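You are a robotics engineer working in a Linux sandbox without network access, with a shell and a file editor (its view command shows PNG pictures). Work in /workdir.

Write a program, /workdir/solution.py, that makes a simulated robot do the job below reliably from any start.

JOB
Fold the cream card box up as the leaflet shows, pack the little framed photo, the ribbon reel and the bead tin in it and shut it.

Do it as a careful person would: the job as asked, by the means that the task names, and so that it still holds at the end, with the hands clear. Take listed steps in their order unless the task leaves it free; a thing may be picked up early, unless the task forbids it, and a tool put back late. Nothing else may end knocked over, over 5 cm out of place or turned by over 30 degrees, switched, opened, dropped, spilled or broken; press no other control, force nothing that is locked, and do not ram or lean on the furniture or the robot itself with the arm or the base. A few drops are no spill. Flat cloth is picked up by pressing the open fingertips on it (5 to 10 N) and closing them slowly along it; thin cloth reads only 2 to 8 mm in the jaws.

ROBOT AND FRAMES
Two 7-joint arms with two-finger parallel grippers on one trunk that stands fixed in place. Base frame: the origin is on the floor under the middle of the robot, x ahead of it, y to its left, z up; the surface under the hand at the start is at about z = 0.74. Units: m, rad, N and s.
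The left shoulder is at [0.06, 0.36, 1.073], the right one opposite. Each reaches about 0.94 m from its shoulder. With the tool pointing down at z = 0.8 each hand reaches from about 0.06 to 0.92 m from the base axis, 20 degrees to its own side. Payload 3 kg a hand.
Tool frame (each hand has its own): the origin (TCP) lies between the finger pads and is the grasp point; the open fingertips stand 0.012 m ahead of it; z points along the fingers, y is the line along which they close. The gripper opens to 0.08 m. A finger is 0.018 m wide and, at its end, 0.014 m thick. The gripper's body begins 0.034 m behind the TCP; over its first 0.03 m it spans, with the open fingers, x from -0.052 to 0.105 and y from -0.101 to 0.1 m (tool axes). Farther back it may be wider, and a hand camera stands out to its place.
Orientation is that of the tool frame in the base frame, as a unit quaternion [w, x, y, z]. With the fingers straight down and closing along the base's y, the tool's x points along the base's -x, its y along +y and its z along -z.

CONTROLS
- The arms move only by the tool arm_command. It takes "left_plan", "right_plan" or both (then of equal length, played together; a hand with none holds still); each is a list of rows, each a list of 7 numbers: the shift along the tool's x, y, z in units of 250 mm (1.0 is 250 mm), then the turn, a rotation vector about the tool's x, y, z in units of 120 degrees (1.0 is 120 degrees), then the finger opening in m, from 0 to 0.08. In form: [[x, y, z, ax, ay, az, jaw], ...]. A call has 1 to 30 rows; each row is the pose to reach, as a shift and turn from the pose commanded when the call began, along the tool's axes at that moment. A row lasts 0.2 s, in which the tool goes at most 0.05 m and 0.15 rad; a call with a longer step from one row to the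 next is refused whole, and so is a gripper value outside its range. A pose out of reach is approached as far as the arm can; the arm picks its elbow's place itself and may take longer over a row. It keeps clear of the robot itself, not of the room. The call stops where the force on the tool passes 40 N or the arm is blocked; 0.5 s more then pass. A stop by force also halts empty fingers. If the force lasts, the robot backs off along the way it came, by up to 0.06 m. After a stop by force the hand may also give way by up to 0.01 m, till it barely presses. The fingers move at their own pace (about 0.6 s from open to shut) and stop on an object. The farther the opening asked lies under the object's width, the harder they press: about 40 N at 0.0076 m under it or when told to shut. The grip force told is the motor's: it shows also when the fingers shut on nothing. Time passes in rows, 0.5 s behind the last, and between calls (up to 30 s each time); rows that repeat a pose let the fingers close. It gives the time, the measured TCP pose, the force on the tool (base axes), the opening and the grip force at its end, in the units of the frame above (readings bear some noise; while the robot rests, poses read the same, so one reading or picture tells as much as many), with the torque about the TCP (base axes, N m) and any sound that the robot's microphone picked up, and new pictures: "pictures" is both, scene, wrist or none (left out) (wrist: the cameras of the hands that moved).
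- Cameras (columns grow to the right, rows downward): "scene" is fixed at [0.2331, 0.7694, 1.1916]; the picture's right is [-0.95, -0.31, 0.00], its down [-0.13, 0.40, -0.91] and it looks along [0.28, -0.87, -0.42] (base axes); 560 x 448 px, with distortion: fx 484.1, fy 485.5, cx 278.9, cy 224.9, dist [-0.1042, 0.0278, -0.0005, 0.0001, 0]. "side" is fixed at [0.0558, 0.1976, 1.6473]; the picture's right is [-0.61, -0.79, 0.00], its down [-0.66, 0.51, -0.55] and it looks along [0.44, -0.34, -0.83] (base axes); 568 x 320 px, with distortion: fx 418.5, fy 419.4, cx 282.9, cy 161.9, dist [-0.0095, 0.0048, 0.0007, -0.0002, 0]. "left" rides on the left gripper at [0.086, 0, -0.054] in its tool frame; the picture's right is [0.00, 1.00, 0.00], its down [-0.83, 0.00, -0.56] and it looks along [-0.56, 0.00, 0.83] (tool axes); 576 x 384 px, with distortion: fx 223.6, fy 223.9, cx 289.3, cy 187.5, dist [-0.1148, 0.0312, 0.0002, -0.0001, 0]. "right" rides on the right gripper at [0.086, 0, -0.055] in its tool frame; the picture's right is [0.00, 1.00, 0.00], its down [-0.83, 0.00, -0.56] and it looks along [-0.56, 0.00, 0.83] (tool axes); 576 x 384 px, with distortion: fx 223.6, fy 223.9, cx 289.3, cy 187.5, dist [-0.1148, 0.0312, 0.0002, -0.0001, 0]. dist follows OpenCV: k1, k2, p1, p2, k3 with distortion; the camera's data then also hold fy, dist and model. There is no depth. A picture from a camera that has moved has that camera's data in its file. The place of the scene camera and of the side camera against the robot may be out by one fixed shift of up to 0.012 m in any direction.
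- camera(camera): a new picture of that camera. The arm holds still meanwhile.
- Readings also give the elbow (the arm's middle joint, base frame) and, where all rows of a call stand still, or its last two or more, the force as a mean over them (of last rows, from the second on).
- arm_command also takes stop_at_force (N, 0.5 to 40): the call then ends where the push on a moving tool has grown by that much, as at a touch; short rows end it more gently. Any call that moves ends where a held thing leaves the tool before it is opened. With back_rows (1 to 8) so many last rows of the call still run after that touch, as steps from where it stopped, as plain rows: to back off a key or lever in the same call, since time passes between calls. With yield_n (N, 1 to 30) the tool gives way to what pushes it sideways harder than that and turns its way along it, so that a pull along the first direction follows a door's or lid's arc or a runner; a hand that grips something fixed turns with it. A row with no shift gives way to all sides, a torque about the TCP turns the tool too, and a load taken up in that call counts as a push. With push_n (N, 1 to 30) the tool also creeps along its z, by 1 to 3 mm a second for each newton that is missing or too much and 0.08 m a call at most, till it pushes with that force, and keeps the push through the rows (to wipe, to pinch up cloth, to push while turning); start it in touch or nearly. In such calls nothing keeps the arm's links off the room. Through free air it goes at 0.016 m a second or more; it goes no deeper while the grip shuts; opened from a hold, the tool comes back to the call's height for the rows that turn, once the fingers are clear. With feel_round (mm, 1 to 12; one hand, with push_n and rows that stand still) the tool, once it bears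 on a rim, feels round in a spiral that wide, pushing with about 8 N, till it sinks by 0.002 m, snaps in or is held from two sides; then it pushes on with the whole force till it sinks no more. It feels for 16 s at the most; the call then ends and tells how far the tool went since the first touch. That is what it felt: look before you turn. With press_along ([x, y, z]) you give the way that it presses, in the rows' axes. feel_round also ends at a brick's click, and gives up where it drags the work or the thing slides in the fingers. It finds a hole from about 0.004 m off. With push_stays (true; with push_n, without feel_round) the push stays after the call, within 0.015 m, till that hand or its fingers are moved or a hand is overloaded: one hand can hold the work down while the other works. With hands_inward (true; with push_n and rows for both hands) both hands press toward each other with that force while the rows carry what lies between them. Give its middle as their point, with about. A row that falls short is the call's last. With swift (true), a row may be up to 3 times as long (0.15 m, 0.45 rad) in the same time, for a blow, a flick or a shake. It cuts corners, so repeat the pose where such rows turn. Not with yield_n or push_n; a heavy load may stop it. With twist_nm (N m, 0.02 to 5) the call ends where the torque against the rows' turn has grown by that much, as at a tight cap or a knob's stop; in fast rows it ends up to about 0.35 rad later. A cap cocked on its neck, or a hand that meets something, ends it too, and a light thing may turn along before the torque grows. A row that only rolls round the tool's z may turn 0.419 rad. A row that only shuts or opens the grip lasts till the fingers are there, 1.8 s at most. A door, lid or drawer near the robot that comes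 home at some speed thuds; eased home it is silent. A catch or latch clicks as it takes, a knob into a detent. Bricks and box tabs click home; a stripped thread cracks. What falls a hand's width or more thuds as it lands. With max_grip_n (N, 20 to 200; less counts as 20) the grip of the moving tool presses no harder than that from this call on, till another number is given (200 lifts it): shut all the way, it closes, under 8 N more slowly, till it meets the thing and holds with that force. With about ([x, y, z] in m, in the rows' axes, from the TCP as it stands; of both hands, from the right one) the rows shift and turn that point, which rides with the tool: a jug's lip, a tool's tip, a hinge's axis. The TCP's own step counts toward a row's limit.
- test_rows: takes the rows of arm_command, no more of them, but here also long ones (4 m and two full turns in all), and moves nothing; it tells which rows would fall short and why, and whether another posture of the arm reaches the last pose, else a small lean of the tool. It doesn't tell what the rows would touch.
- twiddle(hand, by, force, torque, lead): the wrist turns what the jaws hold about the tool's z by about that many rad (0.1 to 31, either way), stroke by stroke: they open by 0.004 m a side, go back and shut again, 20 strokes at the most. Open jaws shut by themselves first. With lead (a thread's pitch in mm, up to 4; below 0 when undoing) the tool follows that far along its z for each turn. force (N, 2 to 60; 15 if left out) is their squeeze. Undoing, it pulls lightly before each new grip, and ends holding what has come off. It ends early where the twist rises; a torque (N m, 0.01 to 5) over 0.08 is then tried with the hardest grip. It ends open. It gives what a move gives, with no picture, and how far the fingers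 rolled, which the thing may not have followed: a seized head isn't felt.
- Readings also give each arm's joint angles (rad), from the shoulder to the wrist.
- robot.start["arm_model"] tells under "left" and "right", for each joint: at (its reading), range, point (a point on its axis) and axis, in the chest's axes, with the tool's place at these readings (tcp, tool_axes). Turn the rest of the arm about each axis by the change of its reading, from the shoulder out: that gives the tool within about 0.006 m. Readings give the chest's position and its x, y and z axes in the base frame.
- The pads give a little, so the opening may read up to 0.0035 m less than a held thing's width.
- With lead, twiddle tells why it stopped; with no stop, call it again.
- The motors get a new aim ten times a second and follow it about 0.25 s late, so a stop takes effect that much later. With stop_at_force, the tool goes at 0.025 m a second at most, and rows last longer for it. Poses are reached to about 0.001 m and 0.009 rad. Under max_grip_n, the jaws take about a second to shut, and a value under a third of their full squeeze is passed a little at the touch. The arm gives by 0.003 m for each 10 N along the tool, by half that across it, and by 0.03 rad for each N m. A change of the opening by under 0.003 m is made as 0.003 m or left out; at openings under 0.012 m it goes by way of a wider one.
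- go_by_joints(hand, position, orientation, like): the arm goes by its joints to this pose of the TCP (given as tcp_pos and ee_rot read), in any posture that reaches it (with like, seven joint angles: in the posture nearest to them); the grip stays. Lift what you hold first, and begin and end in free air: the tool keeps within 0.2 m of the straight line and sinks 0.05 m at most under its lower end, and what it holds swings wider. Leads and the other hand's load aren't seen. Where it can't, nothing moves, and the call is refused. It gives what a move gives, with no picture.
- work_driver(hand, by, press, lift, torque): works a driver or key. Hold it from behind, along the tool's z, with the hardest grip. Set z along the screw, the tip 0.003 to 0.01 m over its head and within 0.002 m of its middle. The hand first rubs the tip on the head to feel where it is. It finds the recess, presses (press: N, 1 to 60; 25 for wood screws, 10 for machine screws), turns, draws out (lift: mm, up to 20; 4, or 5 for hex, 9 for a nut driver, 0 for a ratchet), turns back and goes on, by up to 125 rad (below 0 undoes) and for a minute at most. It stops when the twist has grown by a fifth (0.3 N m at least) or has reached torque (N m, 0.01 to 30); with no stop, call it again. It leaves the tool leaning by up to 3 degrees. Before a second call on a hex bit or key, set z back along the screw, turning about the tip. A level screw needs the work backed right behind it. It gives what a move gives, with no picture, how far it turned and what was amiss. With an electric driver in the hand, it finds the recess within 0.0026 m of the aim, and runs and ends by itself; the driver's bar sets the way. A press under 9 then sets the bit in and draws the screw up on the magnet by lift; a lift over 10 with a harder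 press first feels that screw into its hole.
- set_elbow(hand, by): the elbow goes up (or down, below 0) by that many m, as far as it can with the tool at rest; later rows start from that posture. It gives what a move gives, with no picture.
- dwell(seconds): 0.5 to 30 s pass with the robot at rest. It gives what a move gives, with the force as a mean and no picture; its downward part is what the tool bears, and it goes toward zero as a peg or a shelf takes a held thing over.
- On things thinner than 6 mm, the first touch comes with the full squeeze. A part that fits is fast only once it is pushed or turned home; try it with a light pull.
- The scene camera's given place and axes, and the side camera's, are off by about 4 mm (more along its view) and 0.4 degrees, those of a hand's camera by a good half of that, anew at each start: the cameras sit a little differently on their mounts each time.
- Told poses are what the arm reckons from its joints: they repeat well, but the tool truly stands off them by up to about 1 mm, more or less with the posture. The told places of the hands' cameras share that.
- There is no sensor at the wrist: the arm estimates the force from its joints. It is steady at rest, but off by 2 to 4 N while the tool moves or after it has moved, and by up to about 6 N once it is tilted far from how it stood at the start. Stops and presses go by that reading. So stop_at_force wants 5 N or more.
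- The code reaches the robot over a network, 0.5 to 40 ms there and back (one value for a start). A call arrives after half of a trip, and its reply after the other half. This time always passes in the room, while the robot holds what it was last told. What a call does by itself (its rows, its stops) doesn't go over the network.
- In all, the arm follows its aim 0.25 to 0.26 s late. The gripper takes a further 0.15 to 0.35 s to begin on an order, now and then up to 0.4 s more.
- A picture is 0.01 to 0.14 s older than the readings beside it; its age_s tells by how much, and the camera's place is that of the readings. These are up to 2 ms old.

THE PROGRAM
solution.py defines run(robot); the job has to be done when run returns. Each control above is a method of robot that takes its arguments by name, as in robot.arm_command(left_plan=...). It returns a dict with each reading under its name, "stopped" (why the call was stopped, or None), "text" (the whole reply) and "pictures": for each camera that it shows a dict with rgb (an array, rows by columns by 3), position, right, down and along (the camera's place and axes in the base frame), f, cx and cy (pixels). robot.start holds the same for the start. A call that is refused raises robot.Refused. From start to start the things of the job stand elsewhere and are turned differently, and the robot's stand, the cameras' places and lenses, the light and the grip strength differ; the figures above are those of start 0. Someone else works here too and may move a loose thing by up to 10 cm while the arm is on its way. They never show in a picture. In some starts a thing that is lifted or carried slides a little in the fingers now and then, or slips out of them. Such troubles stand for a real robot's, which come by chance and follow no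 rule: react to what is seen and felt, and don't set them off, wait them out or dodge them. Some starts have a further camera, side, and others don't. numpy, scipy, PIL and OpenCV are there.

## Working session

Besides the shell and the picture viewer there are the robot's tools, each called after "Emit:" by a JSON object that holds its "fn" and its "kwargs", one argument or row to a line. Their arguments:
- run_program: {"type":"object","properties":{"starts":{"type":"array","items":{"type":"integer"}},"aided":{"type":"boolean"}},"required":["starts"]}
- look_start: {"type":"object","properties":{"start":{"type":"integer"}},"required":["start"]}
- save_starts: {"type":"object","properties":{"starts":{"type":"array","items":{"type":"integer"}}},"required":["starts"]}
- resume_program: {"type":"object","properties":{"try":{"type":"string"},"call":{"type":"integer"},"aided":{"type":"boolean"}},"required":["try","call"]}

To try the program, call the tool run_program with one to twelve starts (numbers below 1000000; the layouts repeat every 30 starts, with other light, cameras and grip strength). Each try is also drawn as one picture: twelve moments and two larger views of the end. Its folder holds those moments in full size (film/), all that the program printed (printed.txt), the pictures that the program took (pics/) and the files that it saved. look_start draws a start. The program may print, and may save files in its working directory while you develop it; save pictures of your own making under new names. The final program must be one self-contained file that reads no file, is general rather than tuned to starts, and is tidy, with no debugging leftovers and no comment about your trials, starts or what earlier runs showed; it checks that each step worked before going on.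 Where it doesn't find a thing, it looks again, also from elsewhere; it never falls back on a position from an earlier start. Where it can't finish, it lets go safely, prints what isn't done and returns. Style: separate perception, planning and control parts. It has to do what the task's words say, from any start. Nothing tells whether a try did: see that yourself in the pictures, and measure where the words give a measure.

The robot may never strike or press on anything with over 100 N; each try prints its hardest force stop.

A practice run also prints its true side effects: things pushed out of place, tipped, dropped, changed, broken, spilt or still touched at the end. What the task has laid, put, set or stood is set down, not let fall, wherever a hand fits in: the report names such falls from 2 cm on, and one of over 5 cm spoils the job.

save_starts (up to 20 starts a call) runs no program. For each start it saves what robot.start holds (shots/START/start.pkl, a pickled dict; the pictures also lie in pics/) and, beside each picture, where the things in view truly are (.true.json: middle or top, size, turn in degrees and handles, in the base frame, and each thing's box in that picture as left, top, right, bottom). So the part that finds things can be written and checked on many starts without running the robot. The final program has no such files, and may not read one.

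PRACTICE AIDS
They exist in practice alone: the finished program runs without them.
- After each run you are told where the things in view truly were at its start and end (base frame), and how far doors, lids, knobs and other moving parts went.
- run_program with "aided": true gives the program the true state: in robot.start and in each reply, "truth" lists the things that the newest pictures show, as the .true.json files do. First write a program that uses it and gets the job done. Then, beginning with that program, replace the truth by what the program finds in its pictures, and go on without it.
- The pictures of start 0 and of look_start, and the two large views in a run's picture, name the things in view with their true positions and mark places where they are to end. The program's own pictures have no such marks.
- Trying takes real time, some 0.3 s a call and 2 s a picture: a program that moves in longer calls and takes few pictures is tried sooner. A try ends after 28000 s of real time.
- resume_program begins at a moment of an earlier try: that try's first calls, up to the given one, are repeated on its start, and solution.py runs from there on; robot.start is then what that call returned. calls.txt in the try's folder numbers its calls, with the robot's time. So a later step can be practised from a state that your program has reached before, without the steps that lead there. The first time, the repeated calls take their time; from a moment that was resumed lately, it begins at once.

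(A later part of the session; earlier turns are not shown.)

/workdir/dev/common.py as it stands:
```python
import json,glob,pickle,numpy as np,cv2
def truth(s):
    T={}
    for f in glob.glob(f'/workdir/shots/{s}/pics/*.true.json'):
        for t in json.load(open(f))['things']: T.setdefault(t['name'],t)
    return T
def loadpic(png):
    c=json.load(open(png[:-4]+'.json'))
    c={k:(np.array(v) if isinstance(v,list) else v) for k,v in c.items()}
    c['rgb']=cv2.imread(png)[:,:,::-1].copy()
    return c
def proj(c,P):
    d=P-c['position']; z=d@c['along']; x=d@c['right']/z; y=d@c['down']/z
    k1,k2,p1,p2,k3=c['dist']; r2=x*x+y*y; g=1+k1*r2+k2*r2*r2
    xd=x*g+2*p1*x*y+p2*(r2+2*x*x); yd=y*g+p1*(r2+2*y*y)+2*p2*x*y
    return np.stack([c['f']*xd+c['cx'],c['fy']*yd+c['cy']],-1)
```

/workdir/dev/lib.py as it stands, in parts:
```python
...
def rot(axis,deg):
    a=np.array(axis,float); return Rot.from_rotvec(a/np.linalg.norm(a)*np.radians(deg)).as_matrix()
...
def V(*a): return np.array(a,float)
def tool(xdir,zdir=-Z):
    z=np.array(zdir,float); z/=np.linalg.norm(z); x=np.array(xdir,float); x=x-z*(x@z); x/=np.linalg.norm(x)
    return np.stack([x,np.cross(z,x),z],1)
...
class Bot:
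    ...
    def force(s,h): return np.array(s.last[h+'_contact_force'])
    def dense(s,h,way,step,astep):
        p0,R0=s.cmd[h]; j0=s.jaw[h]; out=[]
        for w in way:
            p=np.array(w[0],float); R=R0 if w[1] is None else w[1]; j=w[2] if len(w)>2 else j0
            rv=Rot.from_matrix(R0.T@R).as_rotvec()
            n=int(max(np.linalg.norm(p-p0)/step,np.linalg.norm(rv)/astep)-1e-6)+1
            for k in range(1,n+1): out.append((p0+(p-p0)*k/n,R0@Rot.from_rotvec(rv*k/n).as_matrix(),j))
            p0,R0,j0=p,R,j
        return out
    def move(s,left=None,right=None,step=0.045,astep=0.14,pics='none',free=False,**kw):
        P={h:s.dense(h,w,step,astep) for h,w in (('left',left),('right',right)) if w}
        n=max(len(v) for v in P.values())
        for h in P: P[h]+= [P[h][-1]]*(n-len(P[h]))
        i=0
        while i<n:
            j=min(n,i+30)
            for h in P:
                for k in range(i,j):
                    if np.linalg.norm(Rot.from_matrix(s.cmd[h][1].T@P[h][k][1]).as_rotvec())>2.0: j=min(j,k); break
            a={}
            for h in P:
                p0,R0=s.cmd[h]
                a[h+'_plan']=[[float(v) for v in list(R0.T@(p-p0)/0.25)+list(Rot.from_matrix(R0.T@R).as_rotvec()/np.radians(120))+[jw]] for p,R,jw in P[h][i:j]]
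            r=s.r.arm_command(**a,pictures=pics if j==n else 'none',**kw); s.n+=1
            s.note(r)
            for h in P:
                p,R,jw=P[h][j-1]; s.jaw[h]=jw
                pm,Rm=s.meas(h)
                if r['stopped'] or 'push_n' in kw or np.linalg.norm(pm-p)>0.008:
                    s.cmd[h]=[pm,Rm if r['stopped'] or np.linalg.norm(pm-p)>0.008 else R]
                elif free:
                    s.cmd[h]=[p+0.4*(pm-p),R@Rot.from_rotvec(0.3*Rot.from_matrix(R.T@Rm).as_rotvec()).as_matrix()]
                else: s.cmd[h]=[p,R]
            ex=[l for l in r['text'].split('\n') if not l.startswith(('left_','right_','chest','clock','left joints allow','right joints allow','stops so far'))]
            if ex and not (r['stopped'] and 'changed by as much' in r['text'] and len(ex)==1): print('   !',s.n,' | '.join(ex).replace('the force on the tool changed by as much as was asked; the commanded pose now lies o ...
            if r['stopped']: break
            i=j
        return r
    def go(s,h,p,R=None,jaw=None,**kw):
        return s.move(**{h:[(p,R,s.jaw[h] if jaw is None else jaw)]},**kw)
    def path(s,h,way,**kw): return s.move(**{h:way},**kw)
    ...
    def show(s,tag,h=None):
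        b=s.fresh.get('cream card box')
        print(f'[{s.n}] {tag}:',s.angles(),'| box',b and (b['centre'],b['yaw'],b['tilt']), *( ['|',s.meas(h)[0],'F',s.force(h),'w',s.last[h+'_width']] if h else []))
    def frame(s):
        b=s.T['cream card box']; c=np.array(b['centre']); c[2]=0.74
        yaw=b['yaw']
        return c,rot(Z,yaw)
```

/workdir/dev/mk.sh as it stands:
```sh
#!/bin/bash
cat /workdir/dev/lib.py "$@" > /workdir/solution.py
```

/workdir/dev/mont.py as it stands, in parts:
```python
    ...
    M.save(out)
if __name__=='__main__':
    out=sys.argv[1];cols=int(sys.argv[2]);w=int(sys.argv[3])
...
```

Emit:
{"fn": "run_program", "kwargs": {
  "starts": [9],
  "aided": true
}}

```text
start 9: the program ran to its end; ended at 53 s after 44 calls; force stops 0; side effects: gb box is still touched; picture: runs/009_start9/film.png
truly, at the start (base frame, m): cream card box middle [0.62, 0.025, 0.741], turned 179.0 degrees; little framed photo middle [0.667, 0.307, 0.748], turned -74.0 degrees; cream card box inside top [0.62, 0.023, 0.743], turned 179.0 degrees; ribbon reel middle [0.53, 0.287, 0.749], turned -102.0 degrees; bead tin middle [0.608, -0.348, 0.749], turned -75.0 degrees; cream card box lid middle [0.616, -0.169, 0.741], turned to 0.0 degrees (shut 90.0, open 0.0); cream card box lid flap middle [0.614, -0.258, 0.741], turned to 0.0 degrees (shut 90.0, open 0.0); cream card box right lid wing middle [0.516, -0.169, 0.741], turned to 0.0 degrees (shut 90.0, open 0.0); cream card box right front ear middle [0.513, 0.129, 0.741], turned to -0.0 degrees (shut 90.0, open 0.0); cream card box inner wall middle [0.623, 0.175, 0.741], turned to 0.0 degrees (shut 90.0, open 0.0); cream card box wall top middle [0.622, 0.15, 0.741],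 turned to -0.0 degrees (shut 90.0, open 0.0); cream card box left lid wing middle [0.715, -0.174, 0.741], turned to 0.0 degrees (shut 90.0, open 0.0); cream card box back wall middle [0.618, -0.075, 0.741], turned to -0.0 degrees (shut 90.0, open 0.0); cream card box front wall middle [0.622, 0.124, 0.741], turned to -0.0 degrees (shut 90.0, open 0.0); cream card box right back ear middle [0.509, -0.072, 0.741], turned to 0.0 degrees (shut 90.0, open 0.0); cream card box left back ear middle [0.727, -0.076, 0.741], turned to 0.0 degrees (shut 90.0, open 0.0)
truly, at the end (base frame, m): cream card box middle [0.625, 0.026, 0.741], turned 178.0 degrees; little framed photo middle [0.667, 0.307, 0.748], turned -74.0 degrees; cream card box inside top [0.625, 0.024, 0.743], turned 178.0 degrees; ribbon reel middle [0.53, 0.287, 0.749], turned -102.0 degrees; bead tin middle [0.608, -0.348, 0.749], turned -75.0 degrees; cream card box back wall middle [0.621, -0.073, 0.742], turned to 0.4 degrees (shut 90.0, open 0.0); cream card box right front ear middle [0.52, 0.132, 0.742], turned to -0.1 degrees (shut 90.0, open 0.0); cream card box right side middle [0.516, 0.03, 0.742], turned to 2.5 degrees (shut 90.0, open 0.0); cream card box left back ear middle [0.73, -0.077, 0.742], turned to 1.7 degrees (shut 90.0, open 0.0); cream card box left side middle [0.734, 0.022, 0.742], turned to 0.1 degrees (shut 90.0, open 0.0); cream card box front wall middle [0.629, 0.125, 0.742], turned to 0.1 degrees (shut 90.0, open 0.0); cream card box lid middle [0.617, -0.167, 0.742], turned to -0.4 degrees (shut 90.0, open 0.0); cream card box wall top middle [0.63, 0.151, 0.742], turned to -0.1 degrees (shut 90.0, open 0.0); cream card box right back ear middle [0.512, -0.068, 0.743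], turned to 0.9 degrees (shut 90.0, open 0.0); cream card box inner wall middle [0.631, 0.176, 0.742], turned to -0.0 degrees (shut 90.0, open 0.0); cream card box left lid wing middle [0.716, -0.174, 0.742], turned to 0.0 degrees (shut 90.0, open 0.0)
truly, parts that move: cream card box lid turns from 90 (shut) to 0 (open) degrees: 0 at the start, -0.4 to 0 on the way, -0.4 at the end; cream card box lid flap turns from 90 (shut) to 0 (open) degrees: 0 at the start, 0 to 0 on the way, 0 at the end; cream card box right lid wing turns from 90 (shut) to 0 (open) degrees: 0 at the start, 0 to 0 on the way, -0 at the end; cream card box right front ear turns from 90 (shut) to 0 (open) degrees: -0 at the start, -0.1 to -0 on the way, -0.1 at the end; cream card box inner wall turns from 90 (shut) to 0 (open) degrees: 0 at the start, 0 to 0 on the way, -0 at the end; cream card box wall top turns from 90 (shut) to 0 (open) degrees: -0 at the start, -0.1 to -0 on the way, -0.1 at the end; cream card box left lid wing turns from 90 (shut) to 0 (open) degrees: 0 at the start, 0 to 0 on the way, 0 at the end; cream card box back wall turns from 90 (shut) to 0 (open) degrees: -0 at the start, -0 to 2.2 on the way, 0.4 at the end
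[4] hold:  | box ([0.62, 0.025, 0.741], 179.0, 0) | [ 0.6394 -0.0417  0.7573] F [-8.2 -4.1 25.5] w 0.04
side in10 z0 0.7 x0 132.1 [(4.0, -5.4), (8.4, -4.9), (13.0, -5.4), (0.1, 1.1)] rest 0.1
side 0 z0 0.7 x0 133.0 [(3.5, -5.9), (1.2, -0.3), (1.2, -0.3), (1.2, -0.2)] rest 1.2
outer z0 0.7 x0 131.5 [(4.8, -6.1), (8.6, -4.7), (13.5, -5.5), (16.1, -6.7)] rest 0.5
pad 3 z0 1.6 x0 132.3 [(6.0, -6.2), (9.5, -6.2), (13.2, -7.1), (18.4, -9.3)] rest 2.5
```

```bash
cd /workdir; cat > dev/e1.py <<'EOF'

def run(robot):
    b=Bot(robot); c,B=b.frame()
    W=lambda x,y,z: c+B@V(x,y,z)/1000
    RH=tool(-Y,rot(X,25)@-Z)
    RL=tool(-X)
    b.move(left=[(W(170,-60,120),RL,0.04)],right=[(W(0,66,80),RH,0.04)],free=True)
    b.go('right',W(0,66,25),free=True)
    b.go('right',W(0,66,5),stop_at_force=5,step=0.003)
    b.path('right',[b.cmd['right']]*5,push_n=25,push_stays=True,press_along=list(RH.T@-Z)); b.show('hold','right')
    ang=lambda: b.fresh.get('cream card box right side',{}).get('now')
    def attempt(tag,R,jaw,pt,y,dz=0.5,d=3.0):
        c,B=b.frame(); W=lambda x,y,z: c+B@V(x,y,z)/1000
        off=R@V(*pt)/1000
        b.go('left',W(141,y,40)-off,R,jaw,free=True)
        b.go('left',W(138,y,7)-off,R,jaw,free=True)
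        b.go('left',W(138,y,-8)-off,stop_at_force=5,step=0.002)
        z=(b.cmd['left'][0]+off)[2]*1000-740; z0=z; z+=dz
        b.go('left',W(138,y,z)-off)
        b.go('left',W(120,y,z)-off,stop_at_force=6,step=0.001)
        x=(B.T@(b.cmd['left'][0]+off-c))[0]*1000; x0=x
        r=x-d-86.5
        arc=lambda a,dr=0,dz=0:(W(86.5+(r+dr)*np.cos(np.radians(a)),y,z+dz+(r+dr)*np.sin(np.radians(a)))-off,R)
        for aa in ((0,0,3,6,9,12),(15,18),(21,24),(27,30),(33,36),(39,42)):
            b.path('left',[arc(a) for a in aa]); b.show(f'a{aa[-1]}','left')
        return W,off
    W,off=attempt('outer',tool(Y),0.0,(0,13,12),-55)
    b.go('left',b.cmd['left'][0]+V(-0.001,0,-0.008)); b.show('down','left')
    y=-55
    def pos(a,r=32,off=off): 
        a=np.radians(a); return W(86.5+r*np.cos(a)+1.5*np.sin(a),y,1.5+r*np.sin(a)-1.5*np.cos(a))-off
    b.go('left',W(150,y,22)-off); b.show('rest','left')
    b.go('left',W(150,y,5)-off,pics='both')
EOF
dev/mk.sh dev/e1.py
```

```text
(no output)
```

Emit:
{"fn": "run_program", "kwargs": {
  "starts": [9],
  "aided": true
}}

```text
start 9: the program ran to its end; ended at 25 s after 18 calls; force stops 1, the hardest at 40 N; side effects: gb box is still touched; picture: runs/010_start9/film.png
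truly, at the start (base frame, m): cream card box middle [0.62, 0.025, 0.741], turned 179.0 degrees; little framed photo middle [0.667, 0.307, 0.748], turned -74.0 degrees; cream card box inside top [0.62, 0.023, 0.743], turned 179.0 degrees; ribbon reel middle [0.53, 0.287, 0.749], turned -102.0 degrees; bead tin middle [0.608, -0.348, 0.749], turned -75.0 degrees; cream card box lid middle [0.616, -0.169, 0.741], turned to 0.0 degrees (shut 90.0, open 0.0); cream card box lid flap middle [0.614, -0.258, 0.741], turned to 0.0 degrees (shut 90.0, open 0.0); cream card box right lid wing middle [0.516, -0.169, 0.741], turned to 0.0 degrees (shut 90.0, open 0.0); cream card box right front ear middle [0.513, 0.129, 0.741], turned to -0.0 degrees (shut 90.0, open 0.0); cream card box inner wall middle [0.623, 0.175, 0.741], turned to 0.0 degrees (shut 90.0, open 0.0); cream card box wall top middle [0.622, 0.15, 0.741], turned to -0.0 degrees (shut 90.0, open 0.0); cream card box left lid wing middle [0.715, -0.174, 0.741], turned to 0.0 degrees (shut 90.0, open 0.0); cream card box back wall middle [0.618, -0.075, 0.741], turned to -0.0 degrees (shut 90.0, open 0.0); cream card box front wall middle [0.622, 0.124, 0.741], turned to -0.0 degrees (shut 90.0, open 0.0); cream card box right back ear middle [0.509, -0.072, 0.741], turned to 0.0 degrees (shut 90.0, open 0.0); cream card box left back ear middle [0.727, -0.076, 0.741], turned to 0.0 degrees (shut 90.0, open 0.0)
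truly, at the end (base frame, m): cream card box middle [0.629, 0.022, 0.741], turned 178.0 degrees; little framed photo middle [0.667, 0.307, 0.748], turned -74.0 degrees; cream card box inside top [0.629, 0.021, 0.743], turned 178.0 degrees; ribbon reel middle [0.53, 0.287, 0.749], turned -102.0 degrees; bead tin middle [0.608, -0.348, 0.749], turned -75.0 degrees; cream card box back wall middle [0.625, -0.077, 0.741], turned to 0.0 degrees (shut 90.0, open 0.0); cream card box right front ear middle [0.524, 0.128, 0.742], turned to 0.0 degrees (shut 90.0, open 0.0); cream card box right side middle [0.52, 0.027, 0.742], turned to 1.4 degrees (shut 90.0, open 0.0); cream card box right back ear middle [0.516, -0.072, 0.742], turned to 0.1 degrees (shut 90.0, open 0.0); cream card box left back ear middle [0.734, -0.08, 0.742], turned to 0.3 degrees (shut 90.0, open 0.0); cream card box lid middle [0.621, -0.171, 0.741], turned to -0.0 degrees (shut 90.0, open 0.0); cream card box left side middle [0.738, 0.018, 0.742], turned to 0.1 degrees (shut 90.0, open 0.0); cream card box right lid wing middle [0.522, -0.17, 0.741], turned to 0.0 degrees (shut 90.0, open 0.0); cream card box front wall middle [0.633, 0.122, 0.742], turned to 0.1 degrees (shut 90.0, open 0.0); cream card box left lid wing middle [0.72, -0.177, 0.742], turned to 0.0 degrees (shut 90.0, open 0.0); cream card box wall top middle [0.634, 0.147, 0.742], turned to 0.0 degrees (shut 90.0, open 0.0)
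truly, parts that move: cream card box lid turns from 90 (shut) to 0 (open) degrees: 0 at the start, 0 to 0 on the way, -0 at the end; cream card box lid flap turns from 90 (shut) to 0 (open) degrees: 0 at the start, 0 to 0 on the way, 0 at the end; cream card box right lid wing turns from 90 (shut) to 0 (open) degrees: 0 at the start, 0 to 0 on the way, 0 at the end; cream card box right front ear turns from 90 (shut) to 0 (open) degrees: -0 at the start, -0 to -0 on the way, 0 at the end; cream card box inner wall turns from 90 (shut) to 0 (open) degrees: 0 at the start, 0 to 0 on the way, 0 at the end; cream card box wall top turns from 90 (shut) to 0 (open) degrees: -0 at the start, -0 to -0 on the way, 0 at the end; cream card box left lid wing turns from 90 (shut) to 0 (open) degrees: 0 at the start, 0 to 0 on the way, 0 at the end; cream card box back wall turns from 90 (shut) to 0 (open) degrees: -0 at the start, -0 to 0.1 on the way, 0 at the end
[4] hold:  | box ([0.62, 0.025, 0.741], 179.0, 0) | [ 0.6198 -0.0407  0.7576] F [-4.1 -2.5 23.9] w 0.0404
   ! 7 stopped in row 5 (left hand): the force on the tool passed its limit at 40 N (the readings are from after the stop); the commanded pose is now the measured one
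[10] a12: Rs=1.4 | box ([0.629, 0.022, 0.741], 178.0, 0) | [0.486  0.0831 0.7609] F [-0.1 -2.2 -0.8] w 0.0
[11] a18: Rs=1.4 | box ([0.629, 0.022, 0.741], 178.0, 0) | [0.4866 0.0822 0.7645] F [ 0.5 -1.3 -0.9] w 0.0
[12] a24: Rs=1.4 | box ([0.629, 0.022, 0.741], 178.0, 0) | [0.4885 0.0823 0.7681] F [-0.1 -1.6 -0.3] w 0.0
[13] a30: Rs=1.4 | box ([0.629, 0.022, 0.741], 178.0, 0) | [0.4899 0.0821 0.7716] F [ 0.8 -0.7 -1. ] w 0.0
[14] a36: Rs=1.4 | box ([0.629, 0.022, 0.741], 178.0, 0) | [0.4918 0.0827 0.7739] F [-0.1 -1.5 -1.6] w 0.0
[15] a42: Rs=1.4 | box ([0.629, 0.022, 0.741], 178.0, 0) | [0.4942 0.0832 0.7777] F [-0.1 -1.7 -1.8] w 0.0
[16] down: Rs=1.4 | box ([0.629, 0.022, 0.741], 178.0, 0) | [0.4934 0.0827 0.7694] F [-0.1 -1.1  0. ] w 0.0
[17] rest: Rs=1.4 | box ([0.629, 0.022, 0.742], 178.0, 0) | [0.4583 0.0833 0.7739] F [ 0.1 -1.8 -1.8] w 0.0
```

```bash
cd /workdir; python3 - <<'EOF'
s=open('dev/e1.py').read()
s=s.replace("b.go('left',W(138,y,7)-off,R,jaw,free=True)","b.go('left',W(138,y,4)-off,R,jaw,free=True)")
s=s.replace("b.go('left',W(138,y,-8)-off,stop_at_force=5,step=0.002)","b.go('left',W(138,y,-8)-off,stop_at_force=5,step=0.001); b.show('table','left')")
s=s.replace("stop_at_force=6,step=0.001)","stop_at_force=6,step=0.001); b.show('edge','left')")
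open('dev/e1.py','w').write(s)
EOF
dev/mk.sh dev/e1.py
```

```text
(no output)
```

Emit:
{"fn": "run_program", "kwargs": {
  "starts": [9],
  "aided": true
}}

```text
start 9: the program ran to its end; ended at 25 s after 18 calls; force stops 0; side effects: gb box is still touched; picture: runs/011_start9/film.png
truly, at the start (base frame, m): cream card box middle [0.62, 0.025, 0.741], turned 179.0 degrees; little framed photo middle [0.667, 0.307, 0.748], turned -74.0 degrees; cream card box inside top [0.62, 0.023, 0.743], turned 179.0 degrees; ribbon reel middle [0.53, 0.287, 0.749], turned -102.0 degrees; bead tin middle [0.608, -0.348, 0.749], turned -75.0 degrees; cream card box lid middle [0.616, -0.169, 0.741], turned to 0.0 degrees (shut 90.0, open 0.0); cream card box lid flap middle [0.614, -0.258, 0.741], turned to 0.0 degrees (shut 90.0, open 0.0); cream card box right lid wing middle [0.516, -0.169, 0.741], turned to 0.0 degrees (shut 90.0, open 0.0); cream card box right front ear middle [0.513, 0.129, 0.741], turned to -0.0 degrees (shut 90.0, open 0.0); cream card box inner wall middle [0.623, 0.175, 0.741], turned to 0.0 degrees (shut 90.0, open 0.0); cream card box wall top middle [0.622, 0.15, 0.741], turned to -0.0 degrees (shut 90.0, open 0.0); cream card box left lid wing middle [0.715, -0.174, 0.741], turned to 0.0 degrees (shut 90.0, open 0.0); cream card box back wall middle [0.618, -0.075, 0.741], turned to -0.0 degrees (shut 90.0, open 0.0); cream card box front wall middle [0.622, 0.124, 0.741], turned to -0.0 degrees (shut 90.0, open 0.0); cream card box right back ear middle [0.509, -0.072, 0.741], turned to 0.0 degrees (shut 90.0, open 0.0); cream card box left back ear middle [0.727, -0.076, 0.741], turned to 0.0 degrees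 (shut 90.0, open 0.0)
truly, at the end (base frame, m): cream card box middle [0.624, 0.024, 0.741], turned 178.0 degrees; little framed photo middle [0.667, 0.307, 0.748], turned -74.0 degrees; cream card box inside top [0.623, 0.023, 0.743], turned 178.0 degrees; ribbon reel middle [0.53, 0.287, 0.749], turned -102.0 degrees; bead tin middle [0.608, -0.348, 0.749], turned -75.0 degrees; cream card box back wall middle [0.621, -0.075, 0.741], turned to 0.3 degrees (shut 90.0, open 0.0); cream card box right front ear middle [0.518, 0.129, 0.746], turned to -0.0 degrees (shut 90.0, open 0.0); cream card box right side middle [0.515, 0.028, 0.746], turned to 11.7 degrees (shut 90.0, open 0.0); cream card box left back ear middle [0.729, -0.077, 0.742], turned to 1.6 degrees (shut 90.0, open 0.0); cream card box right back ear middle [0.512, -0.071, 0.746], turned to 0.6 degrees (shut 90.0, open 0.0); cream card box left side middle [0.733, 0.021, 0.742], turned to 0.1 degrees (shut 90.0, open 0.0); cream card box lid middle [0.618, -0.169, 0.742], turned to -0.1 degrees (shut 90.0, open 0.0); cream card box left lid wing middle [0.717, -0.175, 0.742], turned to -0.0 degrees (shut 90.0, open 0.0); cream card box right lid wing middle [0.519, -0.169, 0.742], turned to -0.0 degrees (shut 90.0, open 0.0); cream card box front wall middle [0.626, 0.124, 0.742], turned to -0.0 degrees (shut 90.0, open 0.0); cream card box wall top middle [0.627, 0.15, 0.742], turned to -0.0 degrees (shut 90.0, open 0.0)
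truly, parts that move: cream card box lid turns from 90 (shut) to 0 (open) degrees: 0 at the start, -0.1 to 0 on the way, -0.1 at the end; cream card box lid flap turns from 90 (shut) to 0 (open) degrees: 0 at the start, 0 to 0 on the way, 0 at the end; cream card box right lid wing turns from 90 (shut) to 0 (open) degrees: 0 at the start, 0 to 0 on the way, -0 at the end; cream card box right front ear turns from 90 (shut) to 0 (open) degrees: -0 at the start, -0 to -0 on the way, -0 at the end; cream card box inner wall turns from 90 (shut) to 0 (open) degrees: 0 at the start, 0 to 0 on the way, 0 at the end; cream card box wall top turns from 90 (shut) to 0 (open) degrees: -0 at the start, -0 to -0 on the way, -0 at the end; cream card box left lid wing turns from 90 (shut) to 0 (open) degrees: 0 at the start, 0 to 0 on the way, -0 at the end; cream card box back wall turns from 90 (shut) to 0 (open) degrees: -0 at the start, -0 to 1.9 on the way, 0.3 at the end
[4] hold:  | box ([0.62, 0.025, 0.741], 179.0, 0) | [ 0.6191 -0.0411  0.7575] F [-5.2 -2.7 26.2] w 0.0402
[7] table:  | box ([0.62, 0.025, 0.741], 179.0, 0) | [0.4698 0.0819 0.753 ] F [-0.5 -1.2 -0.3] w 0.0
[9] edge:  | box ([0.62, 0.025, 0.741], 179.0, 0) | [0.4762 0.0829 0.7536] F [-0.1 -0.4  0.2] w 0.0
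[10] a12: Rs=7.6 | box ([0.621, 0.025, 0.742], 179.0, 0) | [0.4779 0.0824 0.7599] F [-4.5  2.4 -3. ] w 0.0
[11] a18: Rs=10.8 LBe=1.1 B=1.1 | box ([0.622, 0.025, 0.743], 179.0, 1) | [0.4793 0.0824 0.764 ] F [-5.8  0.3 -2.7] w 0.0
[12] a24: Rs=13.8 RBe=0.6 LBe=1.6 B=1.7 | box ([0.622, 0.025, 0.743], 179.0, 2) | [0.4802 0.0822 0.7677] F [-5.6  1.8 -3.7] w 0.0
[13] a30: Rs=18.3 RBe=0.6 LBe=1.8 B=1.9 | box ([0.623, 0.025, 0.744], 178.0, 2) | [0.482  0.0824 0.7717] F [-5.7  2.6 -4.4] w 0.0
[14] a36: Rs=23.9 RBe=0.6 LBe=1.7 B=1.8 | box ([0.623, 0.025, 0.744], 178.0, 2) | [0.484  0.0823 0.7755] F [-9.3  1.9 -3.3] w 0.0
[15] a42: Rs=33.5 RBe=0.6 LBe=1.6 | box ([0.623, 0.024, 0.742], 178.0, 0) | [0.4879 0.0823 0.7796] F [-6.6  2.3 -3.3] w 0.0
[16] down: Rs=11.7 RBe=0.6 LBe=1.6 | box ([0.624, 0.024, 0.741], 178.0, 0) | [0.49   0.0816 0.7729] F [ 0.1 -1.4 -0.2] w 0.0
[17] rest: Rs=11.7 RBe=0.6 LBe=1.6 | box ([0.624, 0.024, 0.741], 178.0, 0) | [0.4587 0.083  0.7737] F [-0.2 -0.7 -1.2] w 0.0
```

```bash
cd /workdir; cat > dev/top.py <<'EOF'
import sys; sys.path.insert(0,'/workdir/dev')
from common import *
def top(c,x0=0.1,x1=1.1,y0=-0.65,y1=0.55,res=0.003,z=0.74):
    xs=np.arange(x1,x0,-res); ys=np.arange(y1,y0,-res)
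    X,Y=np.meshgrid(xs,ys,indexing='ij'); P=np.stack([X,Y,np.full_like(X,z)],-1)
    uv=proj(c,P).astype(np.float32)
    d=P-c['position']; zz=d@c['along']; bad=(zz<0.01)|(np.linalg.norm(d,axis=-1)/np.maximum(zz,1e-6)>2.3)
    uv[bad]=-10
    return cv2.remap(c['rgb'],uv[...,0],uv[...,1],cv2.INTER_LINEAR)
if __name__=='__main__':
    ims=[]
    for s in map(int,sys.argv[2:]):
        im=top(loadpic(f'/workdir/shots/{s}/pics/000_{sys.argv[1]}.png')).copy()
        for x in np.arange(0.2,1.1,0.1):
            v=int((1.1-x)/0.003); cv2.line(im,(0,v),(400,v),(255,255,0),1) if 0 else None
            for y in np.arange(-0.6,0.55,0.1): cv2.circle(im,(int((0.55-y)/0.003),v),1,(255,0,0) if abs(y)>0.01 else (0,0,255),-1)
            cv2.putText(im,'%.1f'%x,(0,v),0,0.35,(255,255,0),1)
        cv2.putText(im,str(s),(200,15),0,0.6,(255,255,0),2)
        ims.append(im)
    while len(ims)%5: ims.append(ims[0]*0)
    cv2.imwrite('/workdir/out/m1.png',np.concatenate([np.concatenate(ims[i:i+5],1) for i in range(0,len(ims),5)],0)[:,:,::-1])
EOF
python3 dev/top.py scene 0 1 2 5 7 8 9 11 12 13 14 19 22 23 24 25 26 27 28 29
```

```text
(no output)
```

View /workdir/out/m1.png

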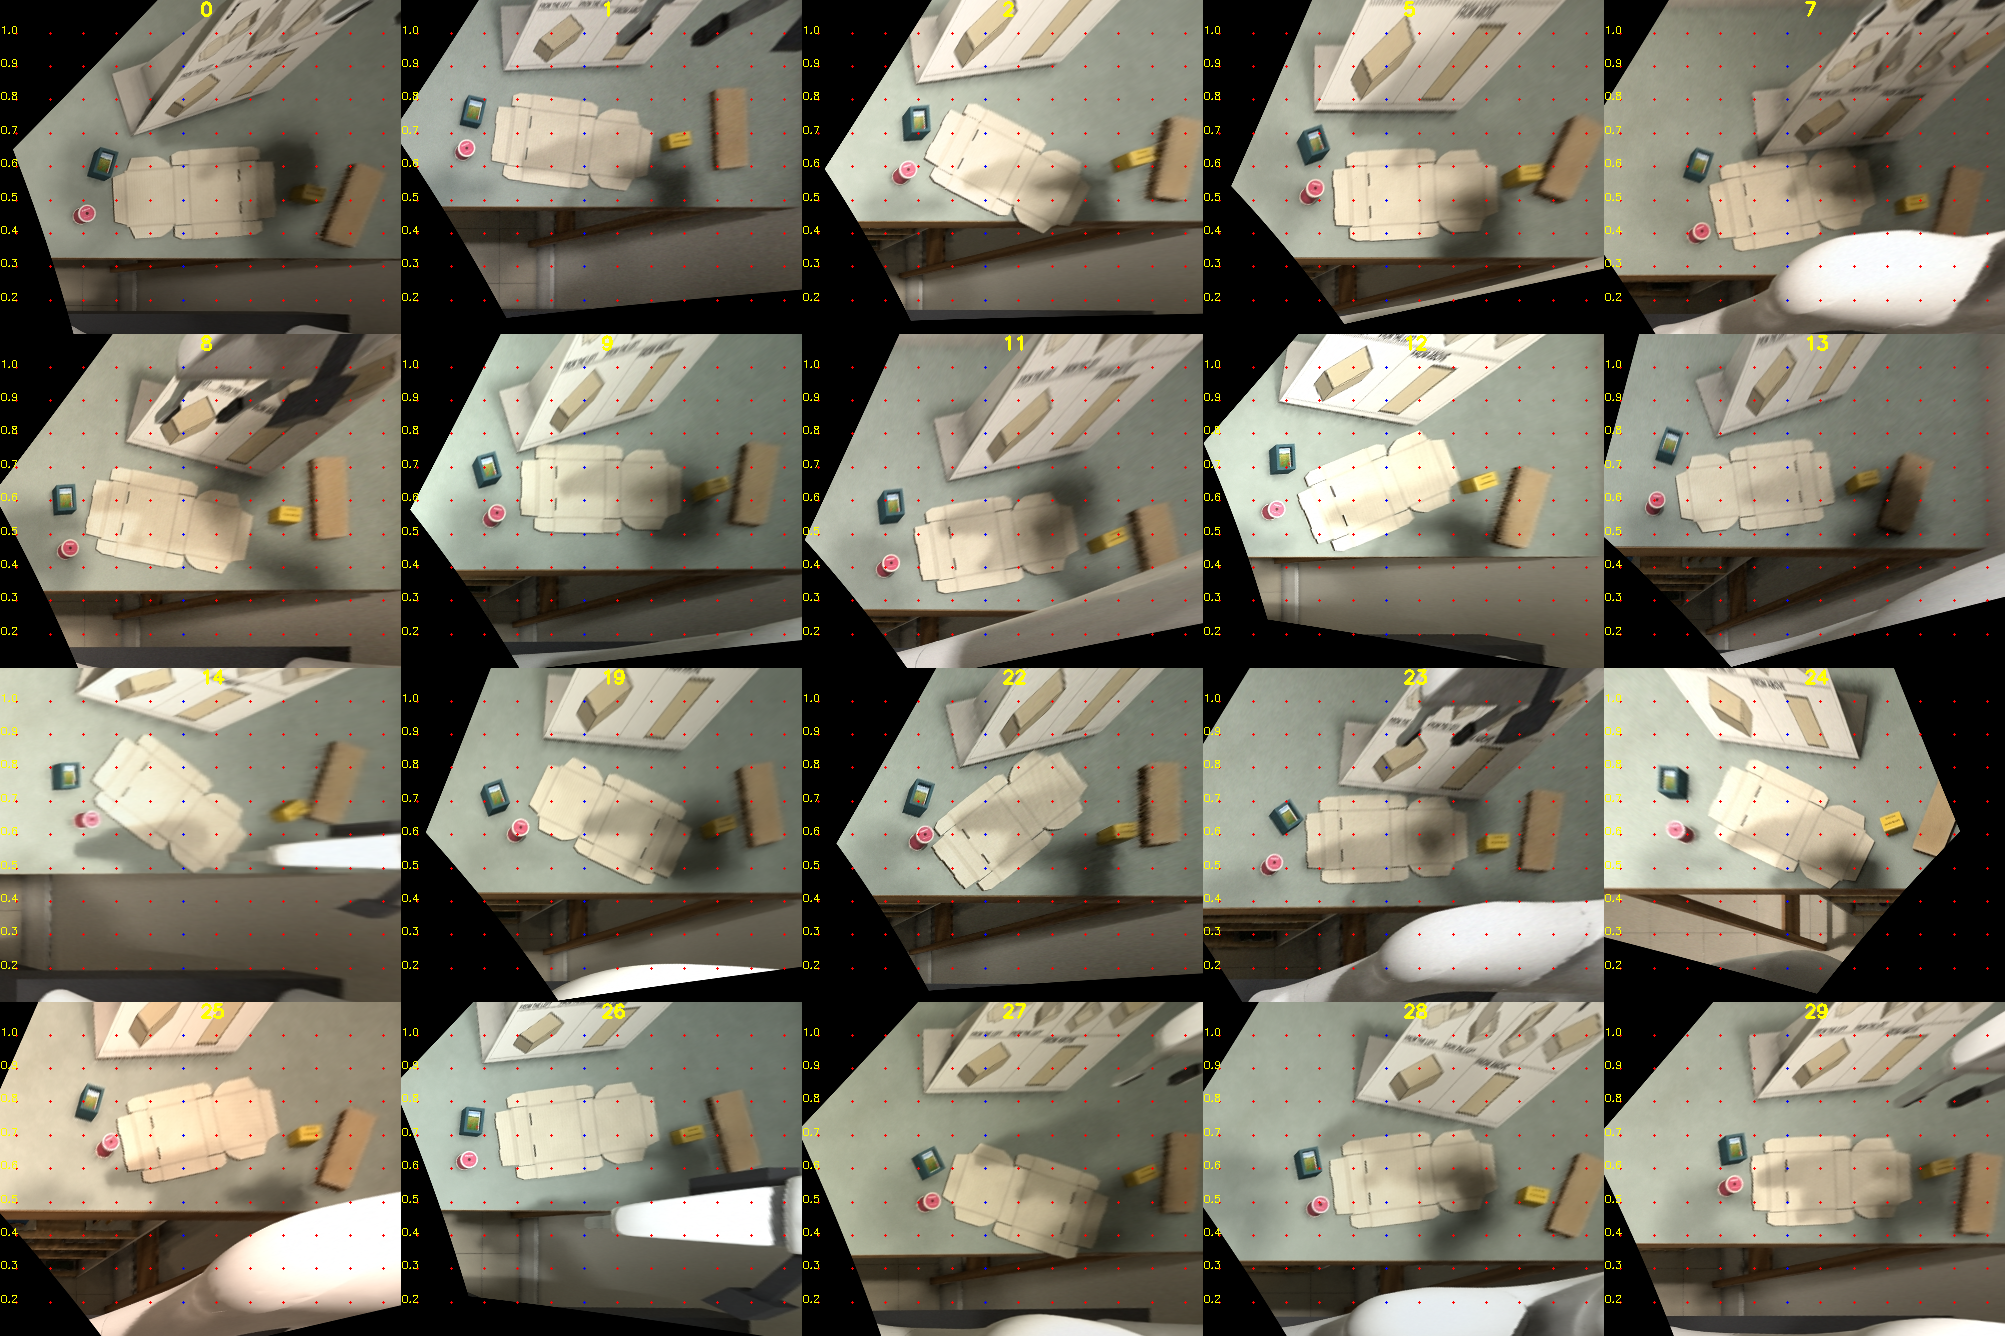

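```bash
cd /workdir; cat > dev/e2.py <<'EOF'

def run(robot):
    b=Bot(robot); c,B=b.frame()
    W=lambda x,y,z: c+B@V(x,y,z)/1000
    # drag test
    R=tool(-X)
    b.move(left=[(V(0.45,0.3,0.95),R,0.08)],right=[(W(0,20,80),R,0.08)],free=True)
    b.go('right',W(0,20,19),free=True)
    b.go('right',W(0,20,5),stop_at_force=5,step=0.002); b.show('touch','right')
    p=b.cmd['right'][0]-V(0,0,0.002)
    b.go('right',p); b.show('press','right')
    b.go('right',p+V(-0.02,-0.03,0),step=0.008); b.show('drag','right')
    b.go('right',p+V(-0.02,-0.03,0),rot(Z,-15)@R,astep=0.04); b.show('turn','right')
    b.go('right',p+V(-0.02,-0.03,0.08),free=True); b.show('off','right')
    c,B=b.frame()
    ex=B[:,0]; ey=B[:,1]
    S={'left':1,'right':-1}
    def ori(h,lean): return tool(S[h]*ex,rot(ey,-S[h]*lean)@-Z)   # lean>0: hand leans inward
    print(ori('left',10)[:,2])
    tip=V(-8.7,0,12)/1000
    def P(h,x,z,lean,jaw=0.0,y=0): 
        R=ori(h,lean); return (W(S[h]*x,y,z)-R@tip,R,jaw)
    L=8
    b.move(**{h:[P(h,150,90,0)] for h in S},free=True)
    b.move(**{h:[P(h,120,7,L)] for h in S},free=True)
    z0={}
    for h in S:
        b.path(h,[P(h,120,-3,L)],stop_at_force=5,step=0.0015); 
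        z0[h]=(b.cmd[h][0]+b.cmd[h][1]@tip)[2]*1000-740-3; b.show('card %.1f'%z0[h],h)
    b.move(**{h:[P(h,120,6+z0[h],L),P(h,137,6+z0[h],L),P(h,137,2+z0[h],L),P(h,137,0.7+z0[h],L)] for h in S})
    b.move(**{h:[P(h,125,0.7+z0[h],L)] for h in S},stop_at_force=6,step=0.001)
    x0={h:S[h]*(B.T@(b.cmd[h][0]+b.cmd[h][1]@tip-c))[0]*1000 for h in S}
    print(x0); b.show('sq','left'); b.show('sq','right')
    d=2.0
    def arc(h,a,d=d):
        r=45.5-d; a=np.radians(a)
        return P(h,x0[h]-45.5+r*np.cos(a),z0[h]+0.7+r*np.sin(a),L)
    for aa in ((0,0,3,6,9,12),(15,18,21,24),(27,30,33,36),(39,42,45,48)):
        b.move(**{h:[arc(h,a) for a in aa] for h in S}); b.show(f'a{aa[-1]}','left'); print(b.force('right'))
    b.move(**{h:[P(h,145,45,L)] for h in S},pics='both'); b.show('off')
EOF
dev/mk.sh dev/e2.py
```

```text
(no output)
```

Emit:
{"fn": "run_program", "kwargs": {
  "starts": [5],
  "aided": true
}}

```text
start 5: the program crashed; ended at 13 s after 9 calls; force stops 0; side effects: none; picture: runs/012_start5/film.png
truly, at the start (base frame, m): cream card box middle [0.512, -0.013, 0.741], turned -177.0 degrees; little framed photo middle [0.645, 0.23, 0.748], turned -71.0 degrees; cream card box inside top [0.512, -0.014, 0.743], turned -177.0 degrees; ribbon reel middle [0.509, 0.235, 0.749], turned -103.0 degrees; bead tin middle [0.553, -0.365, 0.749], turned -85.0 degrees; cream card box lid middle [0.521, -0.206, 0.741], turned to 0.0 degrees (shut 90.0, open 0.0); cream card box right lid wing middle [0.422, -0.213, 0.741], turned to 0.0 degrees (shut 90.0, open 0.0); cream card box back wall middle [0.516, -0.112, 0.741], turned to -0.0 degrees (shut 90.0, open 0.0); cream card box lid flap middle [0.525, -0.295, 0.741], turned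 to 0.0 degrees (shut 90.0, open 0.0); cream card box right back ear middle [0.408, -0.117, 0.741], turned to 0.0 degrees (shut 90.0, open 0.0); cream card box left front ear middle [0.616, 0.094, 0.741], turned to -0.0 degrees (shut 90.0, open 0.0); cream card box inner wall middle [0.504, 0.138, 0.741], turned to 0.0 degrees (shut 90.0, open 0.0); cream card box left lid wing middle [0.62, -0.204, 0.741], turned to 0.0 degrees (shut 90.0, open 0.0); cream card box wall top middle [0.506, 0.112, 0.741], turned to -0.0 degrees (shut 90.0, open 0.0); cream card box front wall middle [0.507, 0.086, 0.741], turned to -0.0 degrees (shut 90.0, open 0.0); cream card box left back ear middle [0.625, -0.106, 0.741], turned to 0.0 degrees (shut 90.0, open 0.0)
truly, at the end (base frame, m): cream card box middle [0.506, -0.019, 0.741], turned -178.0 degrees; little framed photo middle [0.645, 0.23, 0.748], turned -71.0 degrees; cream card box inside top [0.506, -0.021, 0.743], turned -178.0 degrees; ribbon reel middle [0.509, 0.235, 0.749], turned -103.0 degrees; bead tin middle [0.553, -0.365, 0.749], turned -85.0 degrees; cream card box left side middle [0.615, -0.014, 0.742], turned to 0.1 degrees (shut 90.0, open 0.0); cream card box back wall middle [0.51, -0.118, 0.742], turned to 0.0 degrees (shut 90.0, open 0.0); cream card box right front ear middle [0.392, 0.078, 0.742], turned to 0.0 degrees (shut 90.0, open 0.0); cream card box left back ear middle [0.619, -0.113, 0.742], turned to 0.1 degrees (shut 90.0, open 0.0); cream card box right side middle [0.397, -0.024, 0.742], turned to 0.1 degrees (shut 90.0, open 0.0); cream card box front wall middle [0.501, 0.08, 0.742], turned to 0.0 degrees (shut 90.0, open 0.0); cream card box left front ear middle [0.61, 0.087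, 0.742], turned to 0.0 degrees (shut 90.0, open 0.0); cream card box wall top middle [0.5, 0.106, 0.742], turned to -0.0 degrees (shut 90.0, open 0.0); cream card box right back ear middle [0.401, -0.122, 0.742], turned to 0.1 degrees (shut 90.0, open 0.0); cream card box lid middle [0.514, -0.212, 0.742], turned to -0.0 degrees (shut 90.0, open 0.0); cream card box inner wall middle [0.499, 0.131, 0.742], turned to -0.0 degrees (shut 90.0, open 0.0)
truly, parts that move: cream card box lid turns from 90 (shut) to 0 (open) degrees: 0 at the start, 0 to 0 on the way, -0 at the end; cream card box right lid wing turns from 90 (shut) to 0 (open) degrees: 0 at the start, 0 to 0 on the way, 0 at the end; cream card box back wall turns from 90 (shut) to 0 (open) degrees: -0 at the start, -0 to -0 on the way, 0 at the end; cream card box lid flap turns from 90 (shut) to 0 (open) degrees: 0 at the start, 0 to 0 on the way, 0 at the end; cream card box right back ear turns from 90 (shut) to 0 (open) degrees: 0 at the start, 0 to 0.1 on the way, 0.1 at the end; cream card box left front ear turns from 90 (shut) to 0 (open) degrees: -0 at the start, -0 to -0 on the way, 0 at the end; cream card box inner wall turns from 90 (shut) to 0 (open) degrees: 0 at the start, 0 to 0 on the way, -0 at the end; cream card box left lid wing turns from 90 (shut) to 0 (open) degrees: 0 at the start, 0 to 0 on the way, 0 at the end
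[3] touch:  | box ([0.512, -0.013, 0.741], -177.0, 0) | [ 0.5128 -0.0334  0.7554] F [-0.9 -0.5  0.7] w 0.08
[4] press:  | box ([0.512, -0.013, 0.741], -177.0, 0) | [ 0.5129 -0.0334  0.7553] F [-2.6 -1.8  5.2] w 0.08
[5] drag:  | box ([0.507, -0.019, 0.741], -177.0, 0) | [ 0.4927 -0.0625  0.7554] F [-2.6  0.7  5.1] w 0.08
[6] turn:  | box ([0.506, -0.019, 0.741], -178.0, 0) | [ 0.4931 -0.0633  0.7552] F [-0.2 -0.1  6.5] w 0.08
[7] off:  | box ([0.506, -0.019, 0.741], -178.0, 0) | [ 0.4936 -0.0629  0.834 ] F [-1.2 -0.7  0.1] w 0.08
[-0.1735 -0.0061 -0.9848]
   ! 8 left hand out of reach, approached as far as the arm can: row 7 (row 7: the arm would meet the other arm; short by 0.039 m and 0.0 rad)
Traceback (most recent call last):
  File "solution.py", line 106, in run
    b.move(**{h:[P(h,150,90,0)] for h in S},free=True)
    ~~~~~~^^^^^^^^^^^^^^^^^^^^^^^^^^^^^^^^^^^^^^^^^^^^
  File "solution.py", line 54, in move
    r=s.r.arm_command(**a,pictures=pics if j==n else 'none',**kw); s.n+=1
Refused: row 1 steps farther than a row can; nothing moved
```

```bash
cd /workdir; python3 - <<'EOF'
s=open('dev/lib.py').read()
a=s.index("    def dense("); b=s.index("    def move(")
s=s[:a]+'''    def split(s,h,R):
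        z=R[:,2]; ax=np.cross(-Z,z); n=np.linalg.norm(ax)
        t=ax/n*np.arctan2(n,-z[2]) if n>1e-9 else np.zeros(3)
        x=Rot.from_rotvec(-t).apply(R[:,0]); sg=1 if h=='left' else -1
        az=(sg*np.arctan2(x[1],x[0])+np.radians(81))%(2*np.pi)-np.radians(81)
        return np.r_[t,sg*az]
    def join(s,q): return Rot.from_rotvec(q[:3]).as_matrix()@tool([np.cos(q[3]),np.sin(q[3]),0])
    def dense(s,h,way,step,astep):
        p0,R0=s.cmd[h]; j0=s.jaw[h]; out=[]
        for w in way:
            p=np.array(w[0],float); R=R0 if w[1] is None else w[1]; j=w[2] if len(w)>2 else j0
            q0,q=s.split(h,R0),s.split(h,R)
            n=int(max(np.linalg.norm(p-p0)/step,(np.linalg.norm((q-q0)[:3])*0.6+np.linalg.norm(q-q0)*0.75)/astep)-1e-6)+1
            for k in range(1,n+1): out.append((p0+(p-p0)*k/n,s.join(q0+(q-q0)*k/n),j))
            p0,R0,j0=p,R,j
        return out
'''+s[b:]
s=s.replace("            if r['stopped']: break","            if r['stopped'] or any(np.linalg.norm(s.cmd[h][0]-P[h][j-1][0])>0.006 for h in P): break")
s=s.replace("astep=0.14","astep=0.11")
open('dev/lib.py','w').write(s)
s=open('dev/e2.py').read()
s=s.replace("    R=tool(-X)\n","    R=tool(Y*0-X,rot(Y,25)@-Z)\n").replace("W(0,20,19)","W(0,20,21)").replace("rot(Z,-15)@R","R")
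s=s.replace("    b.move(**{h:[P(h,150,90,0)] for h in S},free=True)","    b.path('right',[P('right',150,90,0)],free=True); b.path('left',[P('left',150,90,0)],free=True)")
open('dev/e2.py','w').write(s)
EOF
dev/mk.sh dev/e2.py
```

```text
(no output)
```

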